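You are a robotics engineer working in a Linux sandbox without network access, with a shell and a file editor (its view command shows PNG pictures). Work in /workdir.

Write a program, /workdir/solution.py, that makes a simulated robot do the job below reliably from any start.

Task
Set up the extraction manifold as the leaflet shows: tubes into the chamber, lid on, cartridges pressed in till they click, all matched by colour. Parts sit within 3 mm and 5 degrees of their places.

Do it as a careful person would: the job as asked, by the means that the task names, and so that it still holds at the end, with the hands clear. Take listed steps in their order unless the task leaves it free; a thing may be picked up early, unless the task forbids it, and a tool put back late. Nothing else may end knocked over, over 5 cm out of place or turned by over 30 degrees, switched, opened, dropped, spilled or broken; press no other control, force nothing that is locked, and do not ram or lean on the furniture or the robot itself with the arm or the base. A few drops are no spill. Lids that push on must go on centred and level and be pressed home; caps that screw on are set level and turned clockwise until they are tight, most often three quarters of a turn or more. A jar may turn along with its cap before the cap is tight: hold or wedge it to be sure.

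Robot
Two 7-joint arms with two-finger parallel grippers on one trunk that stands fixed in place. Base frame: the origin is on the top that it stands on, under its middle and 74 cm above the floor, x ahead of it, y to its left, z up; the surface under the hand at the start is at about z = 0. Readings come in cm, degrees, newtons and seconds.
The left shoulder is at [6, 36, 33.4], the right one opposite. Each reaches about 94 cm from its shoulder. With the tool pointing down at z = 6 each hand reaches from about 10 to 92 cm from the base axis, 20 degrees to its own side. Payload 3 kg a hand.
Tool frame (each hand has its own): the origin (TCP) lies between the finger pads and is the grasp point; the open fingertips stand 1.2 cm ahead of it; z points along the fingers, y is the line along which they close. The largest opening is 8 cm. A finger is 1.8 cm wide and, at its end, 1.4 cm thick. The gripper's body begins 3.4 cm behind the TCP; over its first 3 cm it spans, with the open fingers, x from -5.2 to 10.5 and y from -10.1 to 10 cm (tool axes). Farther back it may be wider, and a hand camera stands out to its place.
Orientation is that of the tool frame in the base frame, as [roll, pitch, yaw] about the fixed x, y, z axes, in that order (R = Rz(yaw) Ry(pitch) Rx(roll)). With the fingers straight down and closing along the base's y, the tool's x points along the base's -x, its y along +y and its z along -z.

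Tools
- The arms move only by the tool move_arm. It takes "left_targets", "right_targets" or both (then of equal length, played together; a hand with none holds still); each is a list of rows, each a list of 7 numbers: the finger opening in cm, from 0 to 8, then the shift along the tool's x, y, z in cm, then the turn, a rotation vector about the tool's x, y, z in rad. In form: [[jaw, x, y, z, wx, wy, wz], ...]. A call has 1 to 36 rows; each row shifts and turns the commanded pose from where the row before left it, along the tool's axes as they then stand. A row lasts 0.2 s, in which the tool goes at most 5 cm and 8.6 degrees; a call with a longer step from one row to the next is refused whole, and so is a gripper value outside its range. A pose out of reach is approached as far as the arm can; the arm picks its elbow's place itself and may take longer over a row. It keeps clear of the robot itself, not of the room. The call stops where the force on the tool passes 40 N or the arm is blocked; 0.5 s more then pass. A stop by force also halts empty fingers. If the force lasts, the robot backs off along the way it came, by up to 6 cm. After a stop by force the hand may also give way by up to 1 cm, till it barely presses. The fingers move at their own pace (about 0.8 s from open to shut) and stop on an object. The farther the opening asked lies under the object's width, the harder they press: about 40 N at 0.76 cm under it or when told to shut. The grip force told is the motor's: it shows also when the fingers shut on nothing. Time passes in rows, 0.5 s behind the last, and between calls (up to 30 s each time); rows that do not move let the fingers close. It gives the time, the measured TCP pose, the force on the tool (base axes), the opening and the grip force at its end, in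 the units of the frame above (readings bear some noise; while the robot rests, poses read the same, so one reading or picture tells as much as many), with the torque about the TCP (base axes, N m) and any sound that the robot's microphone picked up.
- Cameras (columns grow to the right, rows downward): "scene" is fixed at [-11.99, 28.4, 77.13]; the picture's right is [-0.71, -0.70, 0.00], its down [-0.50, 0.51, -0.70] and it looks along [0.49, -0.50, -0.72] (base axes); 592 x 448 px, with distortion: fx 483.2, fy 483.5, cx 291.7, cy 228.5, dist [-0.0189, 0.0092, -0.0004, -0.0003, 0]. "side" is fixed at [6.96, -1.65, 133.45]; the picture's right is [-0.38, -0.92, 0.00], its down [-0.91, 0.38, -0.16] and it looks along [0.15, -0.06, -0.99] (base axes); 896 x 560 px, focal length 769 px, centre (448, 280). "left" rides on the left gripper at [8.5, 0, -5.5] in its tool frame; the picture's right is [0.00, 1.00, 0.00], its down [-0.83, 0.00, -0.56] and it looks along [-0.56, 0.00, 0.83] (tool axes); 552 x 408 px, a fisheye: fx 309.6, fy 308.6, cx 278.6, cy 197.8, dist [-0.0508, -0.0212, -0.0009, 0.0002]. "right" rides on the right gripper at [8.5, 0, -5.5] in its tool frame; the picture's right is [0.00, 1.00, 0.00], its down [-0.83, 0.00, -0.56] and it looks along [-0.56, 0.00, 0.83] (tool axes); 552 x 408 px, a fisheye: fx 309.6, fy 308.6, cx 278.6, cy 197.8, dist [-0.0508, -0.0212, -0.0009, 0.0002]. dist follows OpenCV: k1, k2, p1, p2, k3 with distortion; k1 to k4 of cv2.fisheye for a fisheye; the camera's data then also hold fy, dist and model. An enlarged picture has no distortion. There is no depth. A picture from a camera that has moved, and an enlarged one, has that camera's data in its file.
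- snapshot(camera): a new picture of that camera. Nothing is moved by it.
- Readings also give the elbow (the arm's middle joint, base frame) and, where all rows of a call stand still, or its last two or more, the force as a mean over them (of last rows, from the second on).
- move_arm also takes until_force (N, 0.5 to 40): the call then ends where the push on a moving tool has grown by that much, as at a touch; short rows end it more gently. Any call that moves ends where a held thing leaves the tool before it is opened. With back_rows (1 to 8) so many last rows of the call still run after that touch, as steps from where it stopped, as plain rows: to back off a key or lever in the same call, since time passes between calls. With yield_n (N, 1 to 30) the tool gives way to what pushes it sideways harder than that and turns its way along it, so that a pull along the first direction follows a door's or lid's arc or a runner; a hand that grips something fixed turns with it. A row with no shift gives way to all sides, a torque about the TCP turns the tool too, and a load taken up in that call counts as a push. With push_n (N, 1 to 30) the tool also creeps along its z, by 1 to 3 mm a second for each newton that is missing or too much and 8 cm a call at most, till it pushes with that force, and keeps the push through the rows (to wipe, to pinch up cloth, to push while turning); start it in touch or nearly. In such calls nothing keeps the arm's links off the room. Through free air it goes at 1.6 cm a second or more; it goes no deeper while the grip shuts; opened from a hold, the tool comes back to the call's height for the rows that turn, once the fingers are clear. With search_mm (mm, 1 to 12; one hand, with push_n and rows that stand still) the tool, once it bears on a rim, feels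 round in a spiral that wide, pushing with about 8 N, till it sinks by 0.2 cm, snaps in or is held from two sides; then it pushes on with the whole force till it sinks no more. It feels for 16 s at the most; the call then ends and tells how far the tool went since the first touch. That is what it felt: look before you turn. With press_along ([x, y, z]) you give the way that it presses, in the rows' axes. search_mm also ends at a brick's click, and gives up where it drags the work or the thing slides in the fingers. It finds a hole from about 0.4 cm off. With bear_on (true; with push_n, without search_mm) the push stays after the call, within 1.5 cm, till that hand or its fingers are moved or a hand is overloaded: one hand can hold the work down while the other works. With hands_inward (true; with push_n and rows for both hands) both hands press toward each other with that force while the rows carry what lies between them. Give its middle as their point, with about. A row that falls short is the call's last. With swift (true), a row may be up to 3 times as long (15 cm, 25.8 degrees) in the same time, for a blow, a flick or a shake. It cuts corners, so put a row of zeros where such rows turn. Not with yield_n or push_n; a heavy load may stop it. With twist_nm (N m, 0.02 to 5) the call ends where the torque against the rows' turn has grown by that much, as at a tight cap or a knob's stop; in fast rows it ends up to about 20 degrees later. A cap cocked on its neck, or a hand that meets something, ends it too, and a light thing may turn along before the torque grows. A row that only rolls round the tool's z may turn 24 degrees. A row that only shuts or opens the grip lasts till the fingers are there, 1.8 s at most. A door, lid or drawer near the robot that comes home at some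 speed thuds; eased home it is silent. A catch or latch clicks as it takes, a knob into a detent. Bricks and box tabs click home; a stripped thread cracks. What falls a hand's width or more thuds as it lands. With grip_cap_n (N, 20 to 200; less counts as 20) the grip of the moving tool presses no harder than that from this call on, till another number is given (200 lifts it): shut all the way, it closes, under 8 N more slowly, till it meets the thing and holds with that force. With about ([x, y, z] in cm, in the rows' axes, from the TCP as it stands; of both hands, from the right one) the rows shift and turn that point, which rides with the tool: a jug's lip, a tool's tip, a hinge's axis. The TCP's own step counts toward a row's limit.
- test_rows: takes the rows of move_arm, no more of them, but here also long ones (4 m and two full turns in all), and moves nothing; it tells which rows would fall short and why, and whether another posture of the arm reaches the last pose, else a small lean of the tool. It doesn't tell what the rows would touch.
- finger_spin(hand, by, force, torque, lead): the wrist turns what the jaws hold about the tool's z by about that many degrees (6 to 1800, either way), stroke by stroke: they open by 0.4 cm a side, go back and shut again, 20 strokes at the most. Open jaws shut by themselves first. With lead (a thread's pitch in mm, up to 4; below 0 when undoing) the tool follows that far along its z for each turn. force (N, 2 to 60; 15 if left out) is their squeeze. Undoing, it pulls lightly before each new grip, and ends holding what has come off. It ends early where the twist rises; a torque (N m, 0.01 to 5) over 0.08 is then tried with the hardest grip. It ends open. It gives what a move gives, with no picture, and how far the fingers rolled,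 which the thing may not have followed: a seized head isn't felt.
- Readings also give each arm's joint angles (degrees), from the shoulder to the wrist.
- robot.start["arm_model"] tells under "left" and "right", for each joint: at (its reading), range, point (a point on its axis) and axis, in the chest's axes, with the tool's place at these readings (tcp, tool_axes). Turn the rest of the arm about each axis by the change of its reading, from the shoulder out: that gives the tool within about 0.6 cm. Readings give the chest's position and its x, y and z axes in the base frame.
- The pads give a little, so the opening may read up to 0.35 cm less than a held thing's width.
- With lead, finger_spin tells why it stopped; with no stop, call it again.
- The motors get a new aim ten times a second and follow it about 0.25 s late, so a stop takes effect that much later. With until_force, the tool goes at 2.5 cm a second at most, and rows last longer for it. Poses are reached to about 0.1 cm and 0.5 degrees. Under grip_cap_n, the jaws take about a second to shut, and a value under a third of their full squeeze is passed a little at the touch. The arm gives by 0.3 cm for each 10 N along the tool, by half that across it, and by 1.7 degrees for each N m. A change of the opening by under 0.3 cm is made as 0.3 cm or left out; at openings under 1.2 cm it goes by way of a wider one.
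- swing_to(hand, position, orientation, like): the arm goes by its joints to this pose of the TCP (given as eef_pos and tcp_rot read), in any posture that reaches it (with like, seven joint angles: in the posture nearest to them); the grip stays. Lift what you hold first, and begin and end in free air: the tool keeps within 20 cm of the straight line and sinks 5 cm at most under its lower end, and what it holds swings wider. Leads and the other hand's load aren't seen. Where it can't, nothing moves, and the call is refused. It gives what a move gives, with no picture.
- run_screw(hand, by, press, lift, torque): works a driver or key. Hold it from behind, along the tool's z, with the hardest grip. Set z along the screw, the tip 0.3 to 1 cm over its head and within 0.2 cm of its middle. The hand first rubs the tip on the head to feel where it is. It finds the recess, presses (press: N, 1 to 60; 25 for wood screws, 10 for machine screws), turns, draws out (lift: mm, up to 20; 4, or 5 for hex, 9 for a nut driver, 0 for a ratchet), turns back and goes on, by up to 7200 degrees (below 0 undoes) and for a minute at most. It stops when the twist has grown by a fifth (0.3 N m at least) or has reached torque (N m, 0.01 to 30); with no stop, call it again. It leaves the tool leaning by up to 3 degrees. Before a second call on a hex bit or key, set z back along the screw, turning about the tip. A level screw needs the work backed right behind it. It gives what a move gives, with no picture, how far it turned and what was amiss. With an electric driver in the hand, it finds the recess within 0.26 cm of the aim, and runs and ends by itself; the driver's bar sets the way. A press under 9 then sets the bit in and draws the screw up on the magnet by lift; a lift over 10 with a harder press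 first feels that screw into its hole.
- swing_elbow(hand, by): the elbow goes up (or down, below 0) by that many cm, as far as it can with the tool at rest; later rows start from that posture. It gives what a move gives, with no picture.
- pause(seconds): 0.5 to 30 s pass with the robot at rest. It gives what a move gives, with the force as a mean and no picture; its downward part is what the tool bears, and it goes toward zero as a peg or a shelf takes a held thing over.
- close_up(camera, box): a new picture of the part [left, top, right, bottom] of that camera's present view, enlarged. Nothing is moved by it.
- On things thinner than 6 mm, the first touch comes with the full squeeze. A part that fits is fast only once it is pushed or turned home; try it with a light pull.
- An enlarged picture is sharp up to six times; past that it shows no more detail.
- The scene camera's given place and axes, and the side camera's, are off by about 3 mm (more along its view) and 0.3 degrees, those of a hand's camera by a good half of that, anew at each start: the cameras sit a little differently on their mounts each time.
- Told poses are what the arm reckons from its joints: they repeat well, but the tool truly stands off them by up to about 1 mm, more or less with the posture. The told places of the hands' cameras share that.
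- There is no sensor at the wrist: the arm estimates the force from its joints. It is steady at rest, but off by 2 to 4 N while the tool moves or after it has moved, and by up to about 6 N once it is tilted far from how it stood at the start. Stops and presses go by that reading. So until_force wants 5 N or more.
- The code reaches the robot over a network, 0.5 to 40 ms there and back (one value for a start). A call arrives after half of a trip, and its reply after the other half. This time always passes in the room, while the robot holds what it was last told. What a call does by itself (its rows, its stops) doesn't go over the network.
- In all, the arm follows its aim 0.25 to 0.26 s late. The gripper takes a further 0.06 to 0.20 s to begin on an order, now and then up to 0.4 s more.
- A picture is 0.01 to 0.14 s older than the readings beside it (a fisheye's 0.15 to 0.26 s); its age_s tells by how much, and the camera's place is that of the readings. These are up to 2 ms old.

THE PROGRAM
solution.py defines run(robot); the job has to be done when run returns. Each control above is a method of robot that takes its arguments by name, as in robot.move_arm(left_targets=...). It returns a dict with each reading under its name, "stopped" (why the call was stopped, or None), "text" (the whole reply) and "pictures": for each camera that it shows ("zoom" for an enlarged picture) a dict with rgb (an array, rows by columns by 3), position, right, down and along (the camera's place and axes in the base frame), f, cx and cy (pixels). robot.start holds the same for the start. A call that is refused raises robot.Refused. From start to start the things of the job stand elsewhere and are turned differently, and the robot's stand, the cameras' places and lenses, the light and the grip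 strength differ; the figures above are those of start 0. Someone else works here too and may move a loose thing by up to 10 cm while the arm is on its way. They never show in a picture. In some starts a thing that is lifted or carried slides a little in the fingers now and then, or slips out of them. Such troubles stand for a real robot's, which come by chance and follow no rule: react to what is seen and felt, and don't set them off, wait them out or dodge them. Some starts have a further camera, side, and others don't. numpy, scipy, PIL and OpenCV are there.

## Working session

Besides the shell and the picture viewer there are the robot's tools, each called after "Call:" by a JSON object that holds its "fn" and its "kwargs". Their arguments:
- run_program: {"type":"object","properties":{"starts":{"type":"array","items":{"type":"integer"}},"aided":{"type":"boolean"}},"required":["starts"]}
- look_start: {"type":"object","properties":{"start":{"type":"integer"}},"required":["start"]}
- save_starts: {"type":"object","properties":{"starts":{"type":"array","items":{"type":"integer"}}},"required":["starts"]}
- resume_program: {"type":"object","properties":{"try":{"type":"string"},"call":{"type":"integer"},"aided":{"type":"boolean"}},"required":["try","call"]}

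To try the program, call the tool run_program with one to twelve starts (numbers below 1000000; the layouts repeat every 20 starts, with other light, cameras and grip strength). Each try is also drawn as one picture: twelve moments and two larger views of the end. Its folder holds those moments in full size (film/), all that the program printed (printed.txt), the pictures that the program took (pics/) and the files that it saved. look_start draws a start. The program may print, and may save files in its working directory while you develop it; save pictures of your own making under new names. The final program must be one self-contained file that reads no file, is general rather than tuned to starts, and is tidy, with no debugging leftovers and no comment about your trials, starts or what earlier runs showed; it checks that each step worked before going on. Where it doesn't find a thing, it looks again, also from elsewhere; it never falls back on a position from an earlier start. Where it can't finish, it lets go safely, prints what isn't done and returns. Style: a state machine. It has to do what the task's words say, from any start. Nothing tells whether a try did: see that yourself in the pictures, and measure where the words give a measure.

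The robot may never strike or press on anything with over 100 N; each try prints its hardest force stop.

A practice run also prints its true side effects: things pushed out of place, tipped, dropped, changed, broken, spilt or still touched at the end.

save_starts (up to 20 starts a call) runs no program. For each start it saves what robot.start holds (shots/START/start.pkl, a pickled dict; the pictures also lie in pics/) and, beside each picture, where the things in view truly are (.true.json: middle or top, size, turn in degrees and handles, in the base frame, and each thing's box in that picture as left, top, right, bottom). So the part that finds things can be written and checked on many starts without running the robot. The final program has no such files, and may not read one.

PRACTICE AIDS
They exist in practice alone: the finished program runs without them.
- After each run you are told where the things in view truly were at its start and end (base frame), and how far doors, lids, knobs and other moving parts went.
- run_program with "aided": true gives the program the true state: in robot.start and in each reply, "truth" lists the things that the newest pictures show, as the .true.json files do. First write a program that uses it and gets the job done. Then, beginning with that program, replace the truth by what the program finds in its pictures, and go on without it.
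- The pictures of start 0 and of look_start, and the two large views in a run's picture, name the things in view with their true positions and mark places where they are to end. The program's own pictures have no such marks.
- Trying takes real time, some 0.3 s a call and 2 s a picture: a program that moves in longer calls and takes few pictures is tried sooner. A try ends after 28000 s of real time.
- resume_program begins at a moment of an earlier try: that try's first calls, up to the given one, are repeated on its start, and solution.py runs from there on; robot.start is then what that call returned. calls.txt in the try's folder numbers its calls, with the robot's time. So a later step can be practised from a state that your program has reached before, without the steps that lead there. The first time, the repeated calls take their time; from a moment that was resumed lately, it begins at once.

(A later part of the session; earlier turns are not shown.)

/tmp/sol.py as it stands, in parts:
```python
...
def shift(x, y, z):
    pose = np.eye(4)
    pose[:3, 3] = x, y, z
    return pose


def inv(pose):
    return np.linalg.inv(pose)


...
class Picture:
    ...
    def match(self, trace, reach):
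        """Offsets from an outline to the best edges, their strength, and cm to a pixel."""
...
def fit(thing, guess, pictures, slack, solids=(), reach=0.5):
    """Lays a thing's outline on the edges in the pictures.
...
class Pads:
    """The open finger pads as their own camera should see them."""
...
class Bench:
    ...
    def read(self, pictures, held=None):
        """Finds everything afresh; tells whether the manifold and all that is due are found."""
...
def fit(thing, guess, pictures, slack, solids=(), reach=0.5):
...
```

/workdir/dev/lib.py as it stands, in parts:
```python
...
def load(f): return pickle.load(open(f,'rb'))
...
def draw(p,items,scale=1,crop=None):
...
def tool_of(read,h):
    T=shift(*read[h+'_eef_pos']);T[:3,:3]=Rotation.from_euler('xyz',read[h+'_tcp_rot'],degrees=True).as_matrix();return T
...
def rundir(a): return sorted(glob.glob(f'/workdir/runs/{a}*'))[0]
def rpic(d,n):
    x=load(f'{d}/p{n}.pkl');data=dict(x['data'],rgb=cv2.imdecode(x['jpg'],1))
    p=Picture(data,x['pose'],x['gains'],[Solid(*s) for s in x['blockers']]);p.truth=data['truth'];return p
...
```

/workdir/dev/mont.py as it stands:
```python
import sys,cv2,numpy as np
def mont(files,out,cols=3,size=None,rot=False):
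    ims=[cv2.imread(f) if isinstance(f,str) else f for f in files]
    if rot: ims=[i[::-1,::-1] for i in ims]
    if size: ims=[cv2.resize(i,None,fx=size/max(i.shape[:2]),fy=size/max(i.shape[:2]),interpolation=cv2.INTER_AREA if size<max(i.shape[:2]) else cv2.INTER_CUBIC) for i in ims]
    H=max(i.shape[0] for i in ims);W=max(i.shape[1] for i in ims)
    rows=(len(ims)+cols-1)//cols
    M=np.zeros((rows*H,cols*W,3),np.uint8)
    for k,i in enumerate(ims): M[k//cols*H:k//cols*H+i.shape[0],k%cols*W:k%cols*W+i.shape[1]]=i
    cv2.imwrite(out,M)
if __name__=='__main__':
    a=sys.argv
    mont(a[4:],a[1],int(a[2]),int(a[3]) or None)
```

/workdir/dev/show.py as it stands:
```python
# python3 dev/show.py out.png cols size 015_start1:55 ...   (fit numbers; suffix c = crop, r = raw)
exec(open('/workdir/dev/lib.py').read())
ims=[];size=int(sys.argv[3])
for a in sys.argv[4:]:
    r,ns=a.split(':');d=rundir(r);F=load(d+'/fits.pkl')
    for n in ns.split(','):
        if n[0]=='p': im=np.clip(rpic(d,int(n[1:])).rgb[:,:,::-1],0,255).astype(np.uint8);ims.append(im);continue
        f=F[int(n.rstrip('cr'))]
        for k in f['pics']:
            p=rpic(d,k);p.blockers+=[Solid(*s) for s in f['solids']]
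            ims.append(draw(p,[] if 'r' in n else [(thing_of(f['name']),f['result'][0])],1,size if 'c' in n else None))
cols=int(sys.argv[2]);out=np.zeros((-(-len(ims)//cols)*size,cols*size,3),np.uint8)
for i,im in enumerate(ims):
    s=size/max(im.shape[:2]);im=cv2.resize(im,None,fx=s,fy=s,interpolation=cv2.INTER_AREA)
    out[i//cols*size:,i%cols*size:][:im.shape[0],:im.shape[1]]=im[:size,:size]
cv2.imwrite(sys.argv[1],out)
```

View /tmp/a.png

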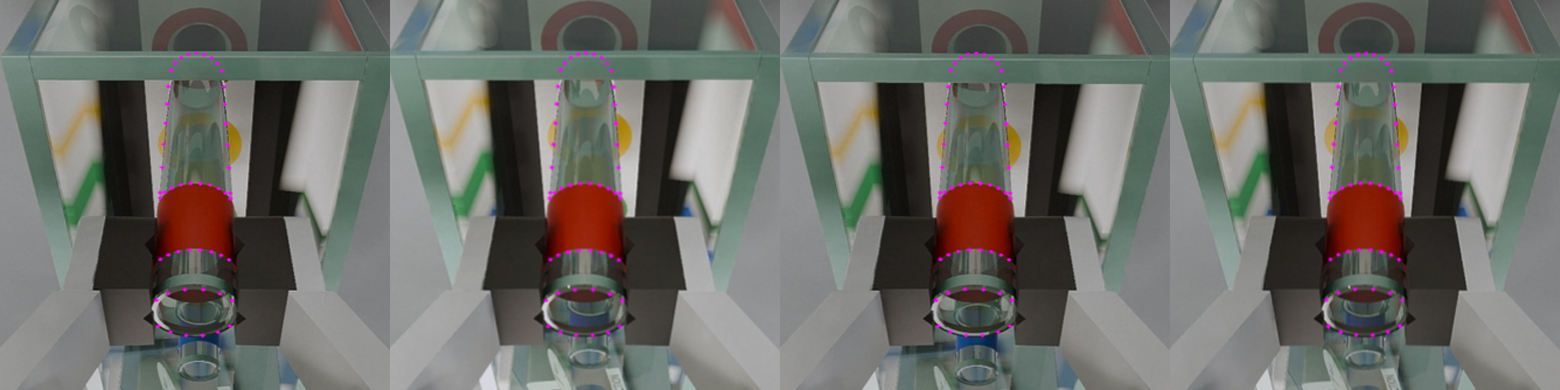

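```bash
cd /workdir && python3 dev/show.py /tmp/a.png 4 400 031_start121:p7,p8,p29,p30 031_start122:p290,p297,p300 && ls runs/031_start122/film runs/031_start122 | head -40
```

```text
runs/031_start122:
calls.txt
film
film.png
fits.pkl
log.txt
p101.pkl
p108.pkl
p111.pkl
p114.pkl
p117.pkl
p12.pkl
p122.pkl
p130.pkl
p134.pkl
p141.pkl
p144.pkl
p147.pkl
p15.pkl
p150.pkl
p155.pkl
p163.pkl
p167.pkl
p174.pkl
p177.pkl
p18.pkl
p184.pkl
p188.pkl
p193.pkl
p203.pkl
p206.pkl
p209.pkl
p212.pkl
p216.pkl
p219.pkl
p222.pkl
p225.pkl
p23.pkl
p230.pkl
p234.pkl
```

View /tmp/a.png

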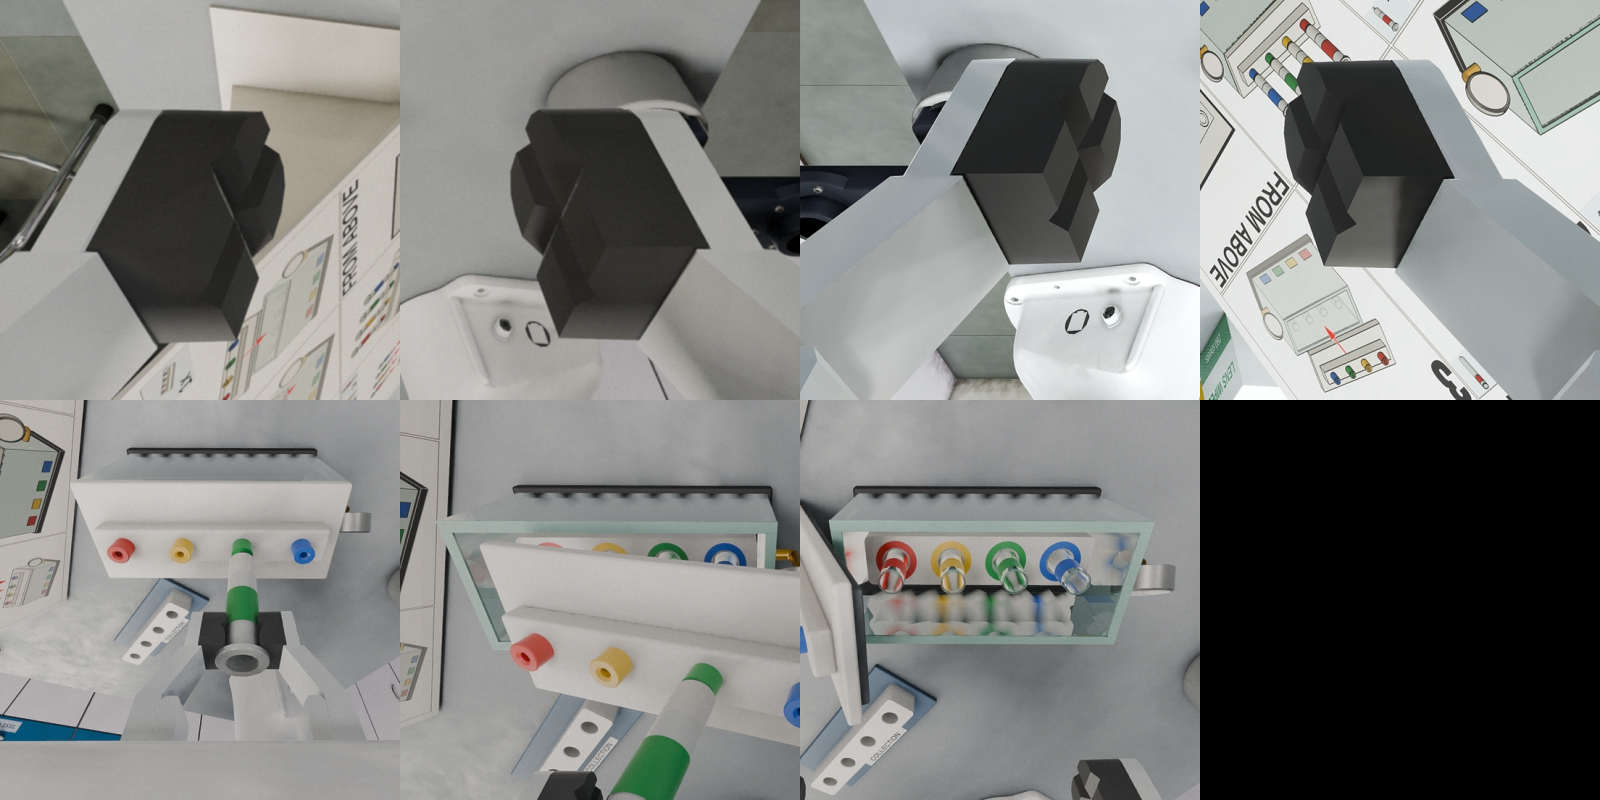

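View /workdir/runs/031_start122/film.png

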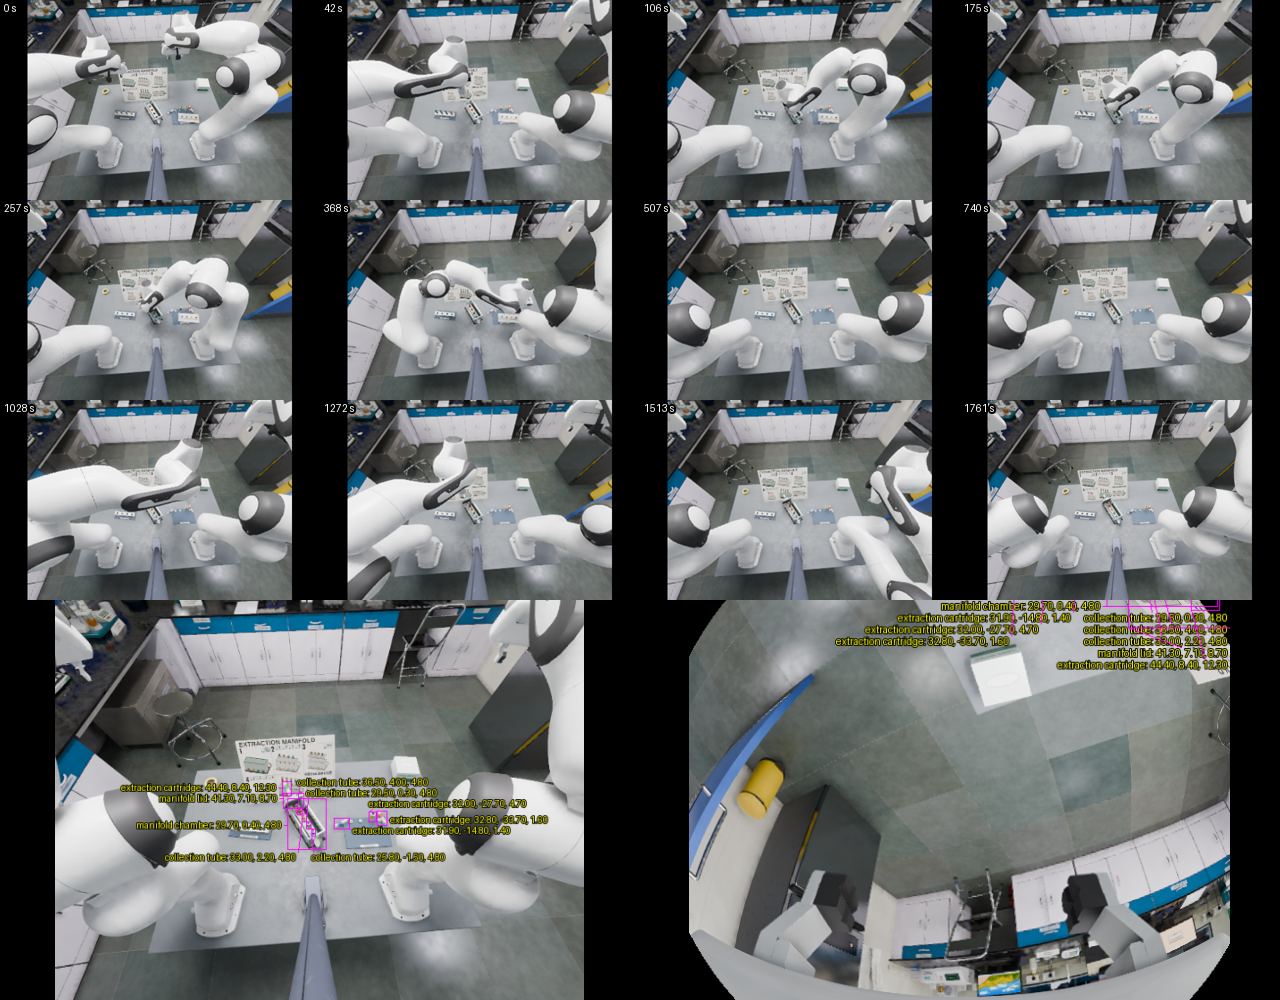

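```bash
cd /workdir && sed -n 286,302p runs/031_start122/calls.txt | cut -c1-250; cp solution.py /tmp/sol_dev.py; cat > solution.py <<'EOF'
import numpy as np, cv2
def run(robot):
    n=[0]
    def pic(tag):
        r=robot.pause(seconds=0.6)
        z=robot.close_up(camera='left',box=[190,150,370,380])
        cv2.imwrite(f'd{n[0]}.png',z['pictures']['zoom']['rgb'][:,:,::-1]);n[0]+=1
        print(tag,r['left_eef_pos'],r['left_ft_force'],r['left_grip_width'],[(t['name'][-6:],t['centre'],t['tilt']) for t in z.get('truth',[]) if t['centre'][2]>9])
    r=robot.move_arm(left_targets=[[2.8,0,0,0,0,0,0]])
    pic('open')
    for i in range(3):
        robot.move_arm(left_targets=[[2.8,0,0,-0.4,0,0,0]],until_force=9)
        pic('up')
EOF
```

```text
286 449.1 s move_arm
287 450.3 s move_arm
288 453.8 s move_arm
289 454.8 s pause
290 454.8 s close_up
291 459.2 s move_arm
292 460.2 s move_arm
293 462.3 s move_arm
294 463.0 s move_arm
295 464.5 s move_arm
296 465.5 s pause
297 465.5 s close_up
298 466.7 s move_arm
299 467.7 s pause
300 467.7 s close_up
301 469.1 s move_arm
302 476.8 s move_arm
```

Call:
{"fn": "resume_program", "kwargs": {"try": "031_start122", "call": 291, "aided": true}}

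```text
start 122: the program ran to its end; ended at 467 s after 12 calls; force stops 0; side effects: sm cartridge green is still touched; picture: runs/032_start122/film.png
truly, at the start (base frame, cm): manifold chamber middle [29.7, 0.4, 4.8], turned -153.0 degrees; collection tube middle [32.7, 33.0, 4.6], turned -100.0 degrees; collection tube middle [31.9, 28.7, 4.6], turned -100.0 degrees; collection tube middle [31.2, 24.3, 4.6], turned -100.0 degrees; collection tube middle [30.4, 20.0, 4.6], turned -100.0 degrees; manifold lid middle [24.2, -29.4, 2.6], turned 81.0 degrees; extraction cartridge middle [31.9, -14.9, 1.4], turned -175.0 degrees; extraction cartridge middle [32.0, -23.3, 4.7], turned -91.0 degrees; extraction cartridge middle [32.0, -27.7, 4.7], turned -91.0 degrees; extraction cartridge middle [32.8, -33.7, 1.6], turned 103.0 degrees; manifold leaflet middle [55.4, 7.7, 13.3], turned -89.0 degrees; collection tube holder middle [31.6, 26.5, 1.7], turned -100.0 degrees; label tape roll middle [59.0, 49.0, 1.0], turned -90.0 degrees
truly, at the end (base frame, cm): manifold chamber middle [29.7, 0.4, 4.8], turned -153.0 degrees; collection tube middle [29.5, 0.3, 4.8], turned -43.0 degrees; collection tube middle [36.5, 4.0, 4.8], turned -72.0 degrees; collection tube middle [25.9, -1.5, 4.8], turned -104.0 degrees; collection tube middle [33.0, 2.2, 4.8], turned -72.0 degrees; manifold lid middle [31.1, 1.1, 11.8], turned -153.0 degrees; extraction cartridge middle [31.9, -14.8, 1.4], turned -177.0 degrees; extraction cartridge middle [29.6, 0.4, 16.6], turned -85.0 degrees; extraction cartridge middle [32.0, -27.7, 4.7], turned -91.0 degrees; extraction cartridge middle [32.8, -33.7, 1.6], turned 103.0 degrees; manifold leaflet middle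 [55.4, 7.7, 13.3], turned -89.0 degrees; collection tube holder middle [31.5, 26.5, 1.7], turned -100.0 degrees; cartridge holder middle [26.8, -25.5, 1.0], turned -91.0 degrees
open [29.39, 0.27, 18.16] [-0.2, -1.7, -1.4] 2.81 [('ld lid', [31.3, 1.2, 10.8], 0), ('tridge', [29.7, 0.4, 15.4], 3), ('eaflet', [55.4, 7.7, 13.3], 0)]
up [29.41, 0.28, 18.51] [0.3, -1.5, -2.4] 2.81 [('ld lid', [31.3, 1.2, 11.1], 2), ('tridge', [29.7, 0.4, 15.7], 3), ('eaflet', [55.4, 7.7, 13.3], 0)]
up [29.36, 0.3, 18.94] [0.6, -1.0, -2.4] 2.81 [('ld lid', [31.3, 1.2, 11.4], 4), ('tridge', [29.7, 0.5, 16.1], 2), ('eaflet', [55.4, 7.7, 13.3], 0)]
up [29.37, 0.32, 19.34] [0.6, -0.3, -3.4] 2.81 [('ld lid', [31.1, 1.1, 11.8], 6), ('tridge', [29.6, 0.4, 16.6], 4), ('eaflet', [55.4, 7.7, 13.3], 0)]
```

```bash
cd /workdir && python3 -c "
import cv2,numpy as np
ims=[cv2.imread(f'runs/032_start122/d{i}.png') for i in range(4)]
print(ims[0].shape)
h=700
cv2.imwrite('/tmp/a.png',np.hstack([cv2.resize(i,None,fx=h/i.shape[0],fy=h/i.shape[0]) for i in ims[:3]]))"
```

```text
(552, 552, 3)
```

View /tmp/a.png

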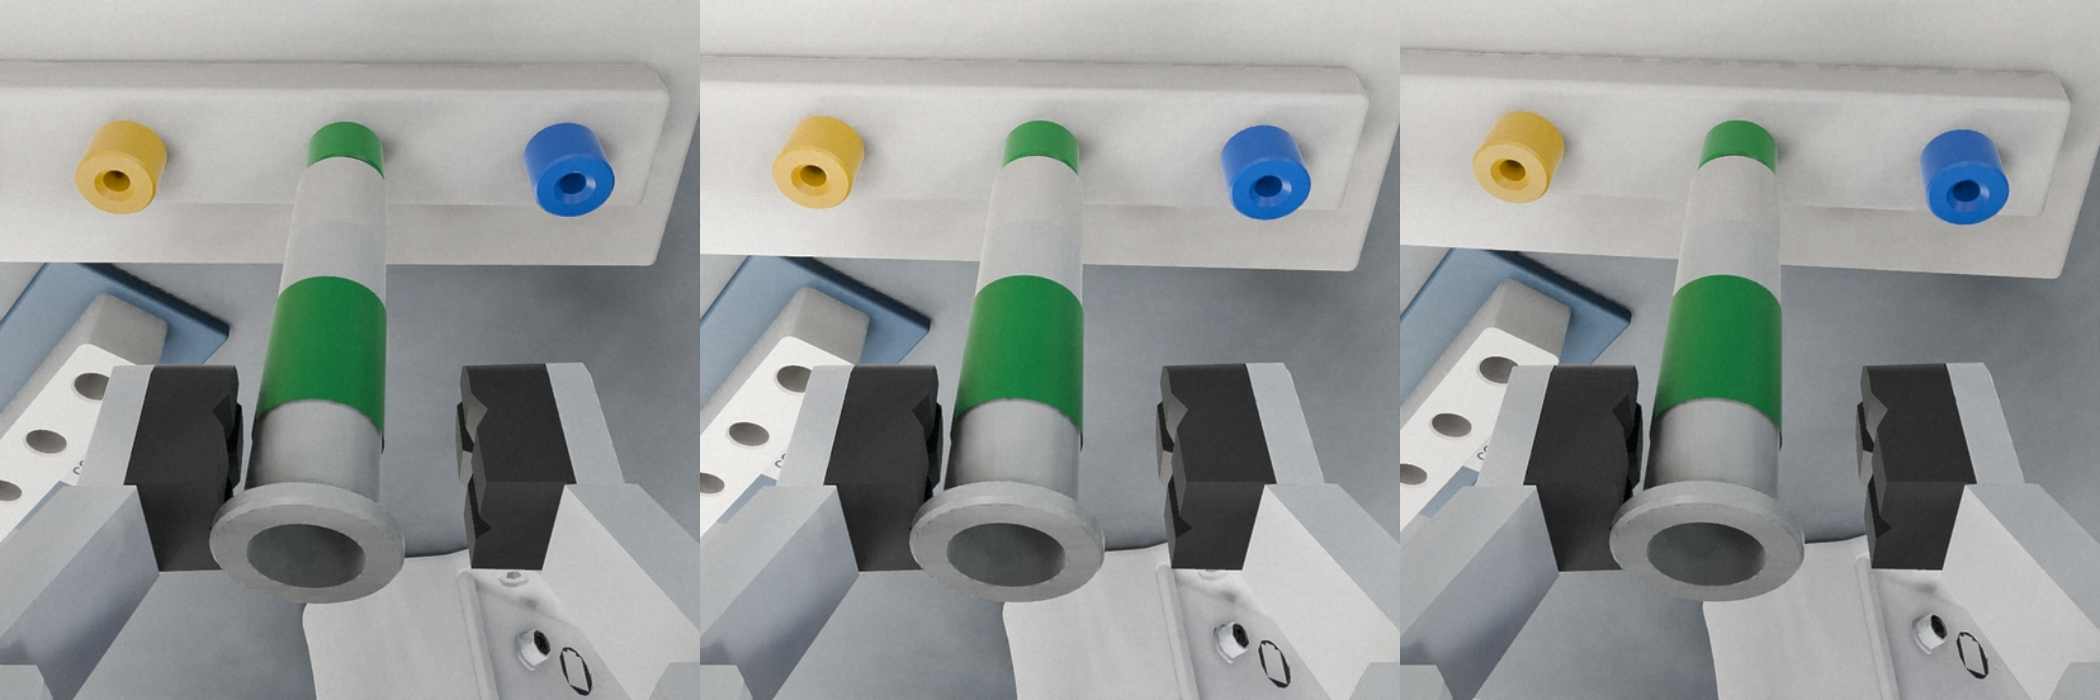

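```bash
cd /workdir && cat > solution.py <<'EOF'
import numpy as np, cv2
def run(robot):
    n=[0]
    def pic(tag):
        r=robot.pause(seconds=0.6)
        z=robot.close_up(camera='left',box=[190,150,370,380])
        cv2.imwrite(f'd{n[0]}.png',z['pictures']['zoom']['rgb'][:,:,::-1]);n[0]+=1
        print(tag,r['left_eef_pos'],r['left_ft_force'],r['left_grip_width'],[(t['name'][-6:],t['centre'],t['tilt']) for t in z.get('truth',[]) if t['centre'][2]>9][:2])
    pic('held')
    r=robot.move_arm(left_targets=[[2.8,0,0,0,0,0,0]])
    pic('open')
    robot.move_arm(left_targets=[[2.8,0,0,0.35,0,0,0]],until_force=9)
    pic('down')
    for i in range(3):
        robot.move_arm(left_targets=[[2.8,0,0,-0.6,0,0,0]],until_force=9)
        pic('up')
EOF
python3 - <<'EOF'
import glob,re,numpy as np
T=[]
for f in sorted(glob.glob('/workdir/runs/03[01]_*/log.txt')+glob.glob('/workdir/runs/028_*/log.txt')):
    st=None
    for l in open(f):
        if l.startswith('=='): st=l.split()[1]
        m=re.match(r'  fit\d+ (\w+) cartridge .*\|z (\S+) (\S+) ',l)
        if m and st=='CHECK': T.append((np.degrees(np.hypot(float(m[2]),float(m[3]))),f.split('/')[-2],m[1]))
t=np.array([x[0] for x in T]); print(len(t),np.percentile(t,[10,50,75,90,97,100]).round(1)); print(sorted(T)[-8:])
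EOF
```

```text
120 [0.4 0.9 1.4 2.  3.  5.1]
[(np.float64(2.6093179894225913), '028_start102', 'blue'), (np.float64(2.7418290503835014), '028_start106', 'blue'), (np.float64(2.7460164212868383), '030_start116', 'green'), (np.float64(2.79048681455904), '030_start113', 'green'), (np.float64(3.2070285771390927), '031_start131', 'blue'), (np.float64(3.4762062905404836), '028_start104', 'red'), (np.float64(3.6990183653030098), '031_start128', 'green'), (np.float64(5.058279617813899), '031_start123', 'yellow')]
```

Call:
{"fn": "resume_program", "kwargs": {"try": "031_start122", "call": 291, "aided": true}}

```text
start 122: the program ran to its end; ended at 470 s after 17 calls; force stops 0; side effects: none; picture: runs/033_start122/film.png
truly, at the start (base frame, cm): manifold chamber middle [29.7, 0.4, 4.8], turned -153.0 degrees; collection tube middle [32.7, 33.0, 4.6], turned -100.0 degrees; collection tube middle [31.9, 28.7, 4.6], turned -100.0 degrees; collection tube middle [31.2, 24.3, 4.6], turned -100.0 degrees; collection tube middle [30.4, 20.0, 4.6], turned -100.0 degrees; manifold lid middle [24.2, -29.4, 2.6], turned 81.0 degrees; extraction cartridge middle [31.9, -14.9, 1.4], turned -175.0 degrees; extraction cartridge middle [32.0, -23.3, 4.7], turned -91.0 degrees; extraction cartridge middle [32.0, -27.7, 4.7], turned -91.0 degrees; extraction cartridge middle [32.8, -33.7, 1.6], turned 103.0 degrees; manifold leaflet middle [55.4, 7.7, 13.3], turned -89.0 degrees; collection tube holder middle [31.6, 26.5, 1.7], turned -100.0 degrees; label tape roll middle [59.0, 49.0, 1.0], turned -90.0 degrees
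truly, at the end (base frame, cm): manifold chamber middle [29.7, 0.4, 4.8], turned -153.0 degrees; manifold lid middle [31.3, 1.2, 10.8], turned -153.0 degrees; extraction cartridge middle [31.9, -14.8, 1.4], turned -177.0 degrees; extraction cartridge middle [29.7, 0.4, 15.4], turned -84.0 degrees; extraction cartridge middle [32.0, -27.7, 4.7], turned -91.0 degrees; extraction cartridge middle [32.8, -33.7, 1.6], turned 103.0 degrees; manifold leaflet middle [55.4, 7.7, 13.3], turned -89.0 degrees; collection tube holder middle [31.5, 26.5, 1.7], turned -100.0 degrees; cartridge holder middle [26.8, -25.5, 1.0], turned -91.0 degrees
held [29.4, 0.28, 18.2] [0.0, -1.7, -0.3] 1.41 [('ld lid', [31.2, 1.2, 10.8], 0), ('tridge', [29.5, 0.3, 15.4], 1)]
open [29.39, 0.28, 18.16] [-0.3, -1.6, -1.6] 2.81 [('ld lid', [31.3, 1.2, 10.8], 0), ('tridge', [29.7, 0.4, 15.4], 4)]
down [29.39, 0.28, 17.91] [0.0, -2.2, 0.4] 2.81 [('ld lid', [31.3, 1.2, 10.8], 0), ('tridge', [29.7, 0.4, 15.4], 3)]
up [29.4, 0.29, 18.42] [0.2, -1.6, -1.2] 2.81 [('ld lid', [31.3, 1.2, 10.8], 0), ('tridge', [29.7, 0.4, 15.4], 3)]
up [29.4, 0.3, 19.04] [0.6, -0.8, -2.0] 2.81 [('ld lid', [31.3, 1.2, 10.8], 0), ('tridge', [29.7, 0.4, 15.4], 3)]
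up [29.37, 0.32, 19.65] [-0.4, -1.2, -1.4] 2.81 [('ld lid', [31.3, 1.2, 10.8], 0), ('tridge', [29.7, 0.4, 15.4], 3)]
```

```bash
cd /workdir && cp /tmp/sol_dev.py solution.py && cat dev/lib.py | head -60; grep -h "pads" runs/0[23]*/log.txt | awk '{print $6, $10}' | sort | awk '{printf "%s/%s  ", $1,$2}' | cut -c1-3000; ls shots | head -50
```

```text
import glob,pickle,sys,os
sys.path.insert(0,'/workdir/dev')
for _f in sorted(glob.glob('/workdir/src/*.py')): exec(compile(open(_f).read(),_f,'exec'))
from mont import mont
np.set_printoptions(precision=3,suppress=True,linewidth=170)
def load(f): return pickle.load(open(f,'rb'))
MOUNT=shift(8.5,0,-5.5)@turn('y',-34.2)@turn('z',90)
def draw(p,items,scale=1,crop=None):
    im=np.clip(p.rgb[:,:,::-1],0,255).astype(np.uint8)
    im=cv2.resize(im,None,fx=scale,fy=scale,interpolation=cv2.INTER_CUBIC);U=[]
    for thing,pose in items:
        t=p.trace(thing,pose,())
        if not len(t[0]):continue
        u=(p.project(t[0])+.5)*scale;U.append(u)
        for a in u: cv2.circle(im,(int(a[0]*4-2),int(a[1]*4-2)),4,(255,0,255),-1,cv2.LINE_AA,2)
    if crop and U:
        U=np.vstack(U);c=(U.min(0)+U.max(0))/2;r=np.ptp(U,axis=0).max()/2*1.3+10
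        im=cv2.resize(cv2.getRectSubPix(im,(int(2*r),int(2*r)),tuple(c)),(crop,crop),interpolation=cv2.INTER_CUBIC)
    return im
def tool_of(read,h):
    T=shift(*read[h+'_eef_pos']);T[:3,:3]=Rotation.from_euler('xyz',read[h+'_tcp_rot'],degrees=True).as_matrix();return T
_M=load('/workdir/dev/mounts.pkl')
def gains_of(s,h):
    return 140/np.median(np.vstack([load(f'/workdir/data/{s}/z{h}{k}.pkl')['pic']['rgb'].reshape(-1,3)[::7] for k in range(3)]),0)
_G={}
def pic(s,n):
    d=load(f'/workdir/data/{s}/{n}.pkl');h=d['hand'][0]
    if (s,h) not in _G:_G[s,h]=gains_of(s,h)
    return Picture(d['pic'],d['tool']@_M[s,h],_G[s,h],placed(finger_solids(d['jaw']),d['tool']))
def truth(s):
    T={}
    for n in('zr0','zr1','zr2','zl0','zl1','zl2','t0'):
        t=load(f'/workdir/data/{s}/{n}.pkl')['truth']
        for k in set(x['name'] for x in t):
            v=[x for x in t if x['name']==k]
            if len(v)>len(T.get(k,[])):T[k]=v
    return T
def rundir(a): return sorted(glob.glob(f'/workdir/runs/{a}*'))[0]
def rpic(d,n):
    x=load(f'{d}/p{n}.pkl');data=dict(x['data'],rgb=cv2.imdecode(x['jpg'],1))
    p=Picture(data,x['pose'],x['gains'],[Solid(*s) for s in x['blockers']]);p.truth=data['truth'];return p
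def thing_of(name):
    return {t.name:t for t in Bench().things}[name]
0.24/0.15/0.0  0.26/0.07/0.0  0.28/0.14/0.0  0.29/0.18/0.0  0.30/0.08/0.0  0.31/0.19/0.0  0.32/0.18/0.0  0.32/0.23/0.1  0.33/0.19/0.0  0.35/0.18/0.0  0.36/0.13/0.0  0.43/0.41/0.1  0.86/0.17/0.2  0.88/0.32/0.1  0.88/0.33/0.1  0.89/0.10/0.1  0.89/0.15/0.0  0.89/0.15/0.0  0.89/0.20/0.1  0.89/0.33/0.1  0.90/0.15/0.0  0.90/0.19/0.1  0.91/0.09/0.1  0.91/0.30/0.1  0.91/0.31/0.0  0.92/0.10/0.1  0.92/0.15/0.1  0.93/0.15/0.1  0.93/0.17/0.0  0.93/0.28/0.1  0.93/0.31/0.1  0.93/0.36/0.0  0.93/0.49/0.2  0.94/0.09/0.0  0.94/0.12/0.0  0.94/0.13/0.1  0.94/0.14/0.1  0.94/0.15/0.1  0.94/0.18/0.0  0.94/0.19/0.0  0.94/0.39/0.1  0.95/0.03/0.0  0.95/0.09/0.0  0.95/0.12/0.1  0.95/0.14/0.1  0.95/0.15/0.1  0.95/0.19/0.2  0.95/0.23/0.1  0.95/0.30/0.1  0.95/0.38/0.1  0.95/0.44/0.1  0.95/0.44/0.1  0.95/0.47/0.0  0.96/0.08/0.2  0.96/0.09/0.1  0.96/0.10/0.2  0.96/0.14/0.1  0.96/0.16/0.0  0.96/0.17/0.1  0.96/0.21/0.0  0.96/0.21/0.0  0.96/0.24/0.1  0.96/0.24/0.2  0.96/0.26/0.1  0.96/0.26/0.1  0.96/0.26/0.1  0.96/0.31/0.1  0.96/0.31/0.1  0.96/0.36/0.1  0.96/0.37/0.1  0.96/0.44/0.1  0.96/0.44/0.1  0.96/0.44/0.1  0.97/0.07/0.1  0.97/0.09/0.1  0.97/0.10/0.0  0.97/0.10/0.2  0.97/0.12/0.1  0.97/0.13/0.0  0.97/0.13/0.1  0.97/0.14/0.1  0.97/0.15/0.0  0.97/0.15/0.3  0.97/0.15/0.3  0.97/0.15/0.3  0.97/0.16/0.1  0.97/0.16/0.2  0.97/0.17/0.1  0.97/0.17/0.1  0.97/0.17/0.1  0.97/0.18/0.0  0.97/0.18/0.1  0.97/0.18/0.2  0.97/0.19/0.0  0.97/0.20/0.1  0.97/0.20/0.1  0.97/0.21/0.0  0.97/0.21/0.0  0.97/0.22/0.0  0.97/0.22/0.1  0.97/0.22/0.2  0.97/0.23/0.0  0.97/0.23/0.3  0.97/0.27/0.1  0.97/0.27/0.1  0.97/0.28/0.1  0.97/0.28/0.2  0.97/0.31/0.1  0.97/0.31/0.2  0.97/0.33/0.1  0.97/0.33/0.1  0.97/0.38/0.1  0.97/0.39/0.0  0.98/0.09/0.2  0.98/0.11/0.1  0.98/0.12/0.1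  0.98/0.12/0.1  0.98/0.15/0.1  0.98/0.16/0.0  0.98/0.18/0.1  0.98/0.18/0.2  0.98/0.19/0.0  0.98/0.19/0.2  0.98/0.20/0.0  0.98/0.21/0.1  0.98/0.22/0.1  0.98/0.23/0.1  0.98/0.23/0.1  0.98/0.24/0.0  0.98/0.25/0.0  0.98/0.26/0.1  0.98/0.27/0.1  0.98/0.27/0.1  0.98/0.28/0.0  0.98/0.28/0.1  0.98/0.28/0.1  0.98/0.32/0.1  0.98/0.35/0.1  0.99/0.03/0.2  0.99/0.16/0.0  0.99/0.21/0.1  0.99/0.21/0.2  0.99/0.24/0.0  
0
1
10
11
12
13
14
15
16
17
18
19
2
3
4
5
6
7
8
9
```

```bash
cd /workdir && grep "pads.*share 0\.[0-7]" runs/0[23]*/log.txt | cut -c1-170; export OMP_NUM_THREADS=1 OPENBLAS_NUM_THREADS=1; cat > /tmp/t.py <<'EOF'
exec(open('/workdir/dev/lib.py').read())
import time
mount=None
st=load('/workdir/shots/1/start.pkl')
def mount_of(h):
    l=st['pictures'][h]; cam=shift(*l['position']); cam[:3,:3]=np.transpose([l[a] for a in('right','down','along')]); return inv(tool_of(st,h))@cam
print(mount_of('right'),mount_of('left'))
d=rundir('031_start121');F=load(d+'/fits.pkl')
ims=[]
for f in F[:5]:
    ps=[rpic(d,n) for n in f['pics']]; print([(p.focal,p.centre,p.rgb.shape) for p in ps])
    pads=Pads(mount_of('right')); t=time.time()
    R=[fit(pads,shift(*s),ps,[0.3]*3+[0.18]*3) for s in itertools.product((0,-.4,.4),repeat=3)]
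    best=max(R,key=lambda r:r[1]); print(best[1],best[0][:3,3],sum(r[1]>.8 for r in R),time.time()-t)
    ims+=[draw(p,[(pads,best[0]),],1) for p in ps]
cv2.imwrite('/tmp/a.png',np.hstack(ims[:2]+ims[-2:]))
EOF
python3 /tmp/t.py
```

```text
runs/031_start121/log.txt:  fit0 pads p[7, 8] share 0.43 hits 51 moved 0.41/0.1 [-0.02 0.16 -0.38|z -0.000 0.001 1.00|yaw 0.0] 
runs/031_start121/log.txt:  fit1 pads p[12, 13] share 0.32 hits 39 moved 0.23/0.1 [-0.03 -0.20 0.13|z 0.000 -0.001 1.00|yaw 0.0] 
runs/031_start121/log.txt:  fit2 pads p[17, 18] share 0.35 hits 42 moved 0.18/0.0 [-0.02 -0.16 0.09|z -0.000 -0.001 1.00|yaw 0.0] 
runs/031_start121/log.txt:  fit3 pads p[22, 23] share 0.30 hits 36 moved 0.08/0.0 [-0.03 -0.08 -0.02|z -0.000 -0.000 1.00|yaw 0.0] 
runs/031_start121/log.txt:  fit63 pads p[262, 263] share 0.29 hits 35 moved 0.18/0.0 [-0.03 -0.16 0.08|z -0.000 -0.001 1.00|yaw 0.0] 
runs/031_start121/log.txt:  fit64 pads p[267, 268] share 0.31 hits 37 moved 0.19/0.0 [-0.03 -0.16 0.09|z 0.000 -0.001 1.00|yaw 0.0] 
runs/031_start121/log.txt:  fit65 pads p[272, 273] share 0.28 hits 33 moved 0.14/0.0 [-0.03 0.01 -0.14|z -0.000 0.000 1.00|yaw -0.0] 
runs/031_start121/log.txt:  fit66 pads p[277, 278] share 0.24 hits 29 moved 0.15/0.0 [-0.03 0.02 -0.15|z -0.000 0.000 1.00|yaw -0.0] 
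runs/031_start121/log.txt:  fit81 pads p[346, 347] share 0.33 hits 39 moved 0.19/0.0 [-0.03 -0.15 0.11|z -0.000 -0.001 1.00|yaw 0.0] 
runs/031_start121/log.txt:  fit82 pads p[351, 352] share 0.36 hits 43 moved 0.13/0.0 [-0.03 -0.11 0.07|z -0.000 -0.000 1.00|yaw 0.0] 
runs/031_start121/log.txt:  fit83 pads p[356, 357] share 0.26 hits 31 moved 0.07/0.0 [-0.03 -0.06 -0.01|z -0.000 -0.000 1.00|yaw 0.0] 
runs/031_start121/log.txt:  fit84 pads p[361, 362] share 0.32 hits 39 moved 0.18/0.0 [-0.03 -0.15 0.10|z -0.000 -0.001 1.00|yaw -0.0] 
[[-0.002 -0.827 -0.563  8.49 ]
 [ 1.    -0.001 -0.001  0.095]
 [-0.    -0.563  0.827 -5.57 ]
 [ 0.     0.     0.     1.   ]] [[-0.001 -0.827 -0.562  8.47 ]
 [ 1.    -0.    -0.     0.01 ]
 [ 0.    -0.562  0.827 -5.46 ]
 [ 0.     0.     0.     1.   ]]
[(1168.9, array([ 856.8, -243.5]), (552, 552, 3)), (1157.9, array([-310.6, -240.8]), (552, 552, 3))]
0.941997716204119 [ 0.095  0.456 -0.667] 7 0.1318502426147461
[(1168.9, array([ 856.8, -243.5]), (552, 552, 3)), (1157.9, array([-310.6, -240.8]), (552, 552, 3))]
0.9457469676061125 [ 0.095  0.456 -0.667] 7 0.13427472114562988
[(1168.9, array([ 856.8, -243.5]), (552, 552, 3)), (1157.9, array([-310.6, -240.8]), (552, 552, 3))]
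0.9537371195187451 [ 0.095  0.455 -0.669] 6 0.13447117805480957
[(1168.9, array([ 856.8, -243.5]), (552, 552, 3)), (1157.9, array([-310.6, -240.8]), (552, 552, 3))]
0.9644363986965926 [ 0.093  0.462 -0.668] 7 0.13208532333374023
[(1147.2, array([ 863.4, -242.4]), (552, 552, 3)), (1160.1, array([-307. , -243.8]), (552, 552, 3))]
0.9826197949002996 [0.067 0.203 0.222] 15 0.13437747955322266
```

View /tmp/a.png

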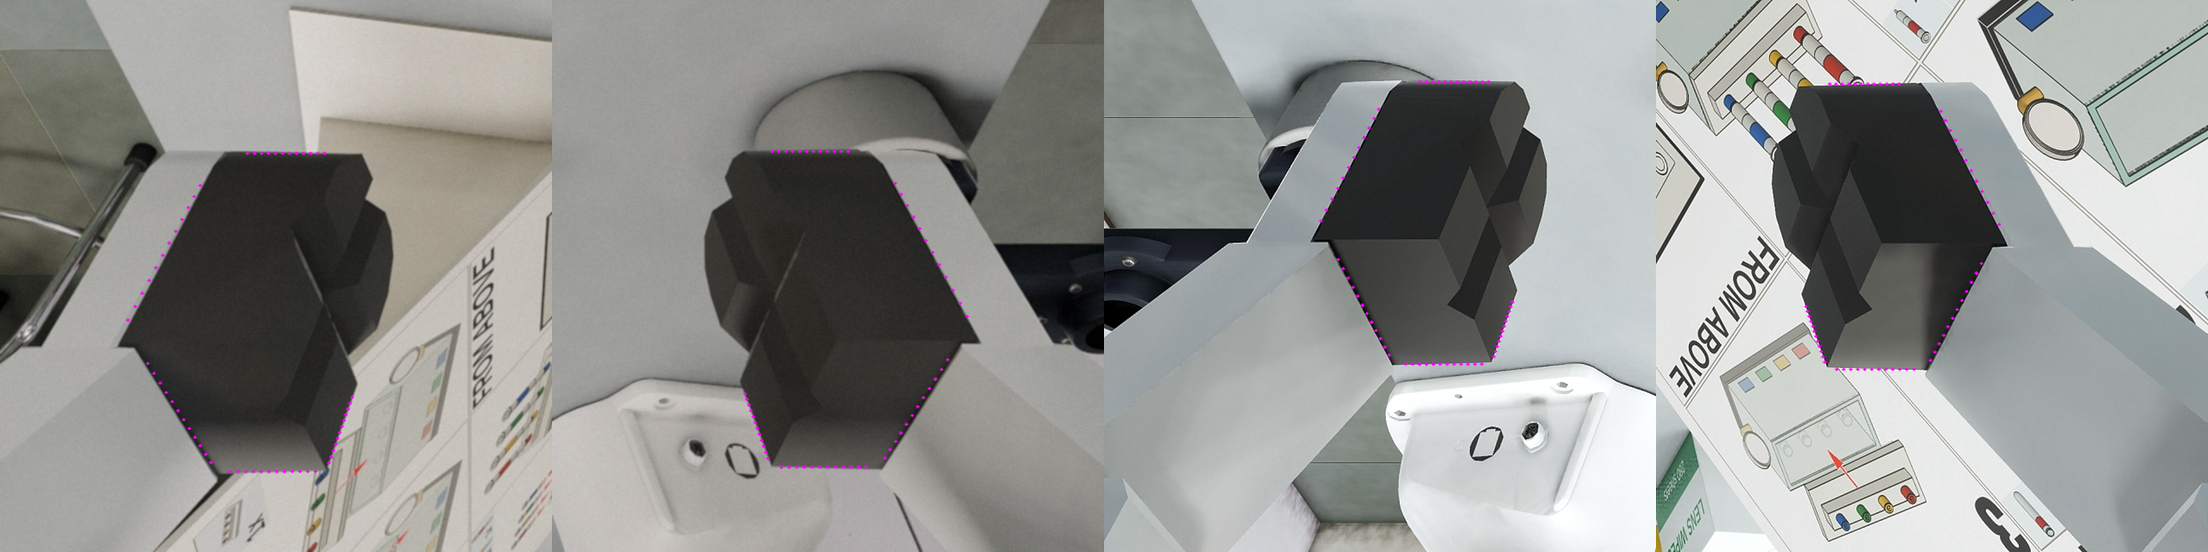

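```bash
cd /workdir && for s in 120 126; do echo "--- $s"; grep -n "stopped" runs/031_start$s/log.txt | grep -v "changed by as much" | cut -c1-260; n=$(grep -n "stopped" runs/031_start$s/log.txt | grep -v "changed by as much" | head -1 | cut -d: -f1); [ -n "$n" ] && sed -n "$((n-14)),$((n+10))p" runs/031_start$s/log.txt | cut -c1-200; done; python3 dev/sum.py 031 | cut -c1-200 | head -60
```

```text
--- 120
168:   #131 t208 r  n28 {'until_force': 6} [ 39.19 -14.76   7.96] F [1.1, 0.8, 1.4] w 1.52  stopped in row 26 (right hand): the force on the tool passed its limit at 40 N (the readings are from after th 
   #122 t192 r  n5  [31.19  7.52 10.73] F [1.5, 0.7, -0.1] w 1.52   
   #123 t193 r  n6  [31.29  7.48 18.72] F [0.0, 0.5, -0.3] w 1.52   
== CHOOSE blue tube #123 real 325
== ALIGN blue tube #123 real 325
   #124 t196 r  n11  [ 39.04 -14.77  18.53] F [-0.1, 0.8, 0.5] w 1.52 q[20,-12,13,157,5,34,-150]  
  fit27 blue tube p[126] share 0.80 hits 41 moved 0.00/0.0 [39.11 -14.74 19.06|z 0.002 -0.005 1.00|yaw 178.7] 
  inhand x +0.05 z -0.06 turned 0.2
  fit28 chamber p[126] share 0.80 hits 97 moved 0.04/0.1 [33.12 -14.61 -0.01|z 0.001 -0.000 1.00|yaw -1.2] 
   #128 t200 r  n13 {'until_force': 9} [ 39.07 -14.8   12.69] F [0.9, 0.3, 0.4] w 1.52   
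  fit29 blue tube p[130] share 0.87 hits 37 moved 0.00/0.0 [39.11 -14.80 13.16|z -0.012 -0.007 1.00|yaw 178.7] 
  inhand x -0.00 z -0.02 turned 0.7
  fit30 chamber p[130] share 0.50 hits 55 moved 0.08/0.2 [33.15 -14.65 -0.06|z -0.003 -0.000 1.00|yaw -1.2] 
== LOWER blue tube #130 real 342
  height 4.66
   #131 t208 r  n28 {'until_force': 6} [ 39.19 -14.76   7.96] F [1.1, 0.8, 1.4] w 1.52  stopped in row 26 (right hand): the force on the tool passed its limit at 40 N (the readings are from after th 
  height -0.06
  height -0.06
  height -0.06
== LET_GO blue tube #131 real 353
   #132 t208 r  n1  [ 39.19 -14.77   7.95] F [1.0, 0.5, 1.5] w 2.23   
   #133 t210 r  n7 {'until_force': 9} [ 39.08 -14.77  11.48] F [0.0, 0.0, 0.8] w 2.23   
== CHECK blue tube #133 real 355
   #134 t211 r  n1  [ 39.1  -14.8   12.78] F [-0.2, 0.7, -0.1] w 2.23   
   #135 t215 r  n16  [ 34.11 -14.66  14.79] F [0.9, 0.1, -0.1] w 7.97 q[16,-12,24,164,11,27,-59]  
   #138 t217 r  n3  [ 44.24 -14.94  14.77] F [0.2, -0.3, -0.4] w 7.97   
--- 126
388:   #296 t495 l  n20 {'until_force': 10} [30.28 -0.86 18.66] F [-0.4, -0.6, 0.1] w 1.48  stopped in row 6 (left hand): the force on the tool passed its limit at 40 N (the readings are from after the  
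  fit76 green cartridge p[289] share 0.78 hits 62 moved 0.00/0.0 [30.25 -0.72 20.38|z -0.002 -0.005 1.00|yaw -10.6] 
  inhand x -0.03 z +0.05 turned 1.3
  fit77 lid p[289] share 0.87 hits 91 moved 0.07/0.0 [31.26 -2.38 8.99|z -0.000 0.000 1.00|yaw 124.3] 
   #290 t486 l  n2 {'until_force': 9} [30.16 -0.79 19.04] F [-0.2, -0.7, 0.1] w 1.52   
  fit78 green cartridge p[292] share 0.80 hits 63 moved 0.00/0.0 [30.17 -0.78 20.41|z 0.006 0.001 1.00|yaw -10.6] 
  inhand x -0.02 z +0.04 turned 0.8
  fit79 lid p[292] share 0.87 hits 90 moved 0.02/0.0 [31.28 -2.40 8.99|z 0.000 -0.000 1.00|yaw 124.3] 
== FEEL green cartridge #292 real 729
   #293 t488 l  n3  [30.24 -0.36 19.28] F [-1.0, -0.2, -0.5] w 1.52   
  height 1.61
   #294 t492 l  n28 {'until_force': 10} [30.23 -0.37 18.54] F [-0.9, 0.0, 0.3] w 1.52  stopped in row 17 (left hand): the force on the tool changed by as much as was asked; the commanded pose now l 
  height 0.87
   #295 t494 l  n3  [30.17 -0.69 18.76] F [-0.6, -0.4, -0.5] w 1.52   
  height 1.09
   #296 t495 l  n20 {'until_force': 10} [30.28 -0.86 18.66] F [-0.4, -0.6, 0.1] w 1.48  stopped in row 6 (left hand): the force on the tool passed its limit at 40 N (the readings are from after the  
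  height 0.99
   #297 t496 l  n3  [30.16 -0.86 18.96] F [0.4, -1.5, 0.2] w 1.48   
  height 1.29
   #298 t501 l  n23 {'until_force': 10} [30.17 -0.84 17.89] F [-0.6, -0.5, 0.6] w 1.48  stopped in row 21 (left hand): the force on the tool changed by as much as was asked; the commanded pose now l 
  height 0.22
== PRESS green cartridge #298 real 753
  height 0.22
  fit80 green cartridge p[300] share 0.80 hits 63 moved 0.00/0.0 [30.58 -0.91 18.99|z -0.113 0.013 0.99|yaw -10.6] 
  inhand x -0.46 z +0.32 turned 6.7
  fit81 lid p[300] share 0.88 hits 94 moved 0.01/0.0 [31.28 -2.40 9.00|z -0.000 0.000 1.00|yaw 124.3] 
## 031_start120
PREPARE SURVEY 
 yt#33: i (l t0 d0.4 o3.2) f a n g c 
 gt#69: i (r t-10 d0.4 o3.2) f a n g c 
 bt#107: i (r t0 d0.4 o3.2) f a n [STOP L168] g c 
 rt#140: i (l t0 d0.4 o3.2) f a n g c 
 l#177: i (l t-10 d-4.1 o6.6) f a n g c 
 bc#215: i (l t0 d1.4 o3.2) f a F P LIFT_OFF a F P P snap P g c 
 yc#325: i (l t-10 d1.4 o3.2) f a F P P snap P g c 
 gc#370: i (l t0 d1.4 o3.2) f a F P P snap P g c 
 rc#413: i (l t-10 d1.4 o3.2) f a [short L644 21.1/28] SWING F P P P LIFT_OFF a F P P h0.29 snap P g c FINISH
 low: SUR.pads=0.89/107@0 INS.tube=0.65/77@13 FET.tube=0.65/115@15 ALI.tube=0.74/38@36 ALI.cham=0.5/55@30 CHE.cham=0.67/274@31 CHE.tube=0.72/99@12 INS.lid=0.96/257@44 FET.lid=0.96/384@46 ALI.lid=0.9/6
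## 031_start121
PREPARE SURVEY SWING 
 yt#40: i (r t-10 d0.4 o3.2) f a 
   L70 !! TROUBLE align the chamber is not where it was
    RECOVER SURVEY a 
   L109 !! TROUBLE align the chamber is not where it was
    RECOVER SURVEY a n LIFT_OFF a 
   L169 !! TROUBLE align the chamber is not where it was
    RECOVER [short L174 0.3/0] SWING SURVEY a n LIFT_OFF a SET_DOWN 
 yt#155: i (r t10 d0.4 o3.2) f a 
   L265 !! TROUBLE align the chamber is not where it was
    RECOVER SURVEY a 
   L302 !! TROUBLE align the chamber is not where it was
    RECOVER SURVEY a 
   L340 !! TROUBLE align the chamber is not where it was
    RECOVER SURVEY a n g c 
   L403 !! TROUBLE choose the blue tube is not found
    RECOVER SURVEY 
 gt#293: i (l t-20 d0.4 o3.2) f a n g c 
 bt#327: i (r t0 d0.4 o3.2) f 
   L507 !! TROUBLE fetch the blue tube is not where it was
    RECOVER SURVEY 
 rt#376: i (r t0 d0.4 o3.2) f a 
   L578 !! TROUBLE align the chamber is not where it was
    RECOVER SURVEY a 
   L613 !! TROUBLE align the chamber is not where it was
    RECOVER SURVEY a 
   L649 !! TROUBLE align the chamber is not where it was
    RECOVER SURVEY a 
   L683 !! TROUBLE align the chamber is not where it was
    RECOVER SURVEY a 
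   L721 !! TROUBLE align the chamber is not where it was
    RECOVER SURVEY a SET_DOWN 
 rt#506: i (r t0 d0.4 o3.2) f a 
   L790 !! TROUBLE align the chamber is not where it was
    RECOVER SWING SURVEY a 
   L829 !! TROUBLE align the chamber is not where it was
    RECOVER SURVEY a 
   L863 !! TROUBLE align the chamber is not where it was
    GIVE_UP RECOVER SWING SET_DOWN FINISH
 low: SUR.pads=0.24/29@66 INS.tube=0.45/52@76 FET.tube=0.54/31@77 ALI.tube=0.65/34@70 ALI.cham=0.21/53@41 CHE.cham=0.64/298@74 CHE.tube=0.53/64@75 | 583 real 1536
## 031_start122
PREPARE SURVEY SWING 
 yt#34: i (r t-10 d0.4 o3.2) f a n g c 
 gt#72: i (r t0 d0.4 o3.2) f a n g c 
 bt#111: i (r t0 d0.4 o3.2) f a n g c 
 rt#144: i (r t0 d0.4 o3.2) f a n g c 
 l#177: i SWING (l t0 d-4.0 o6.6) f [STOP L252] 
```

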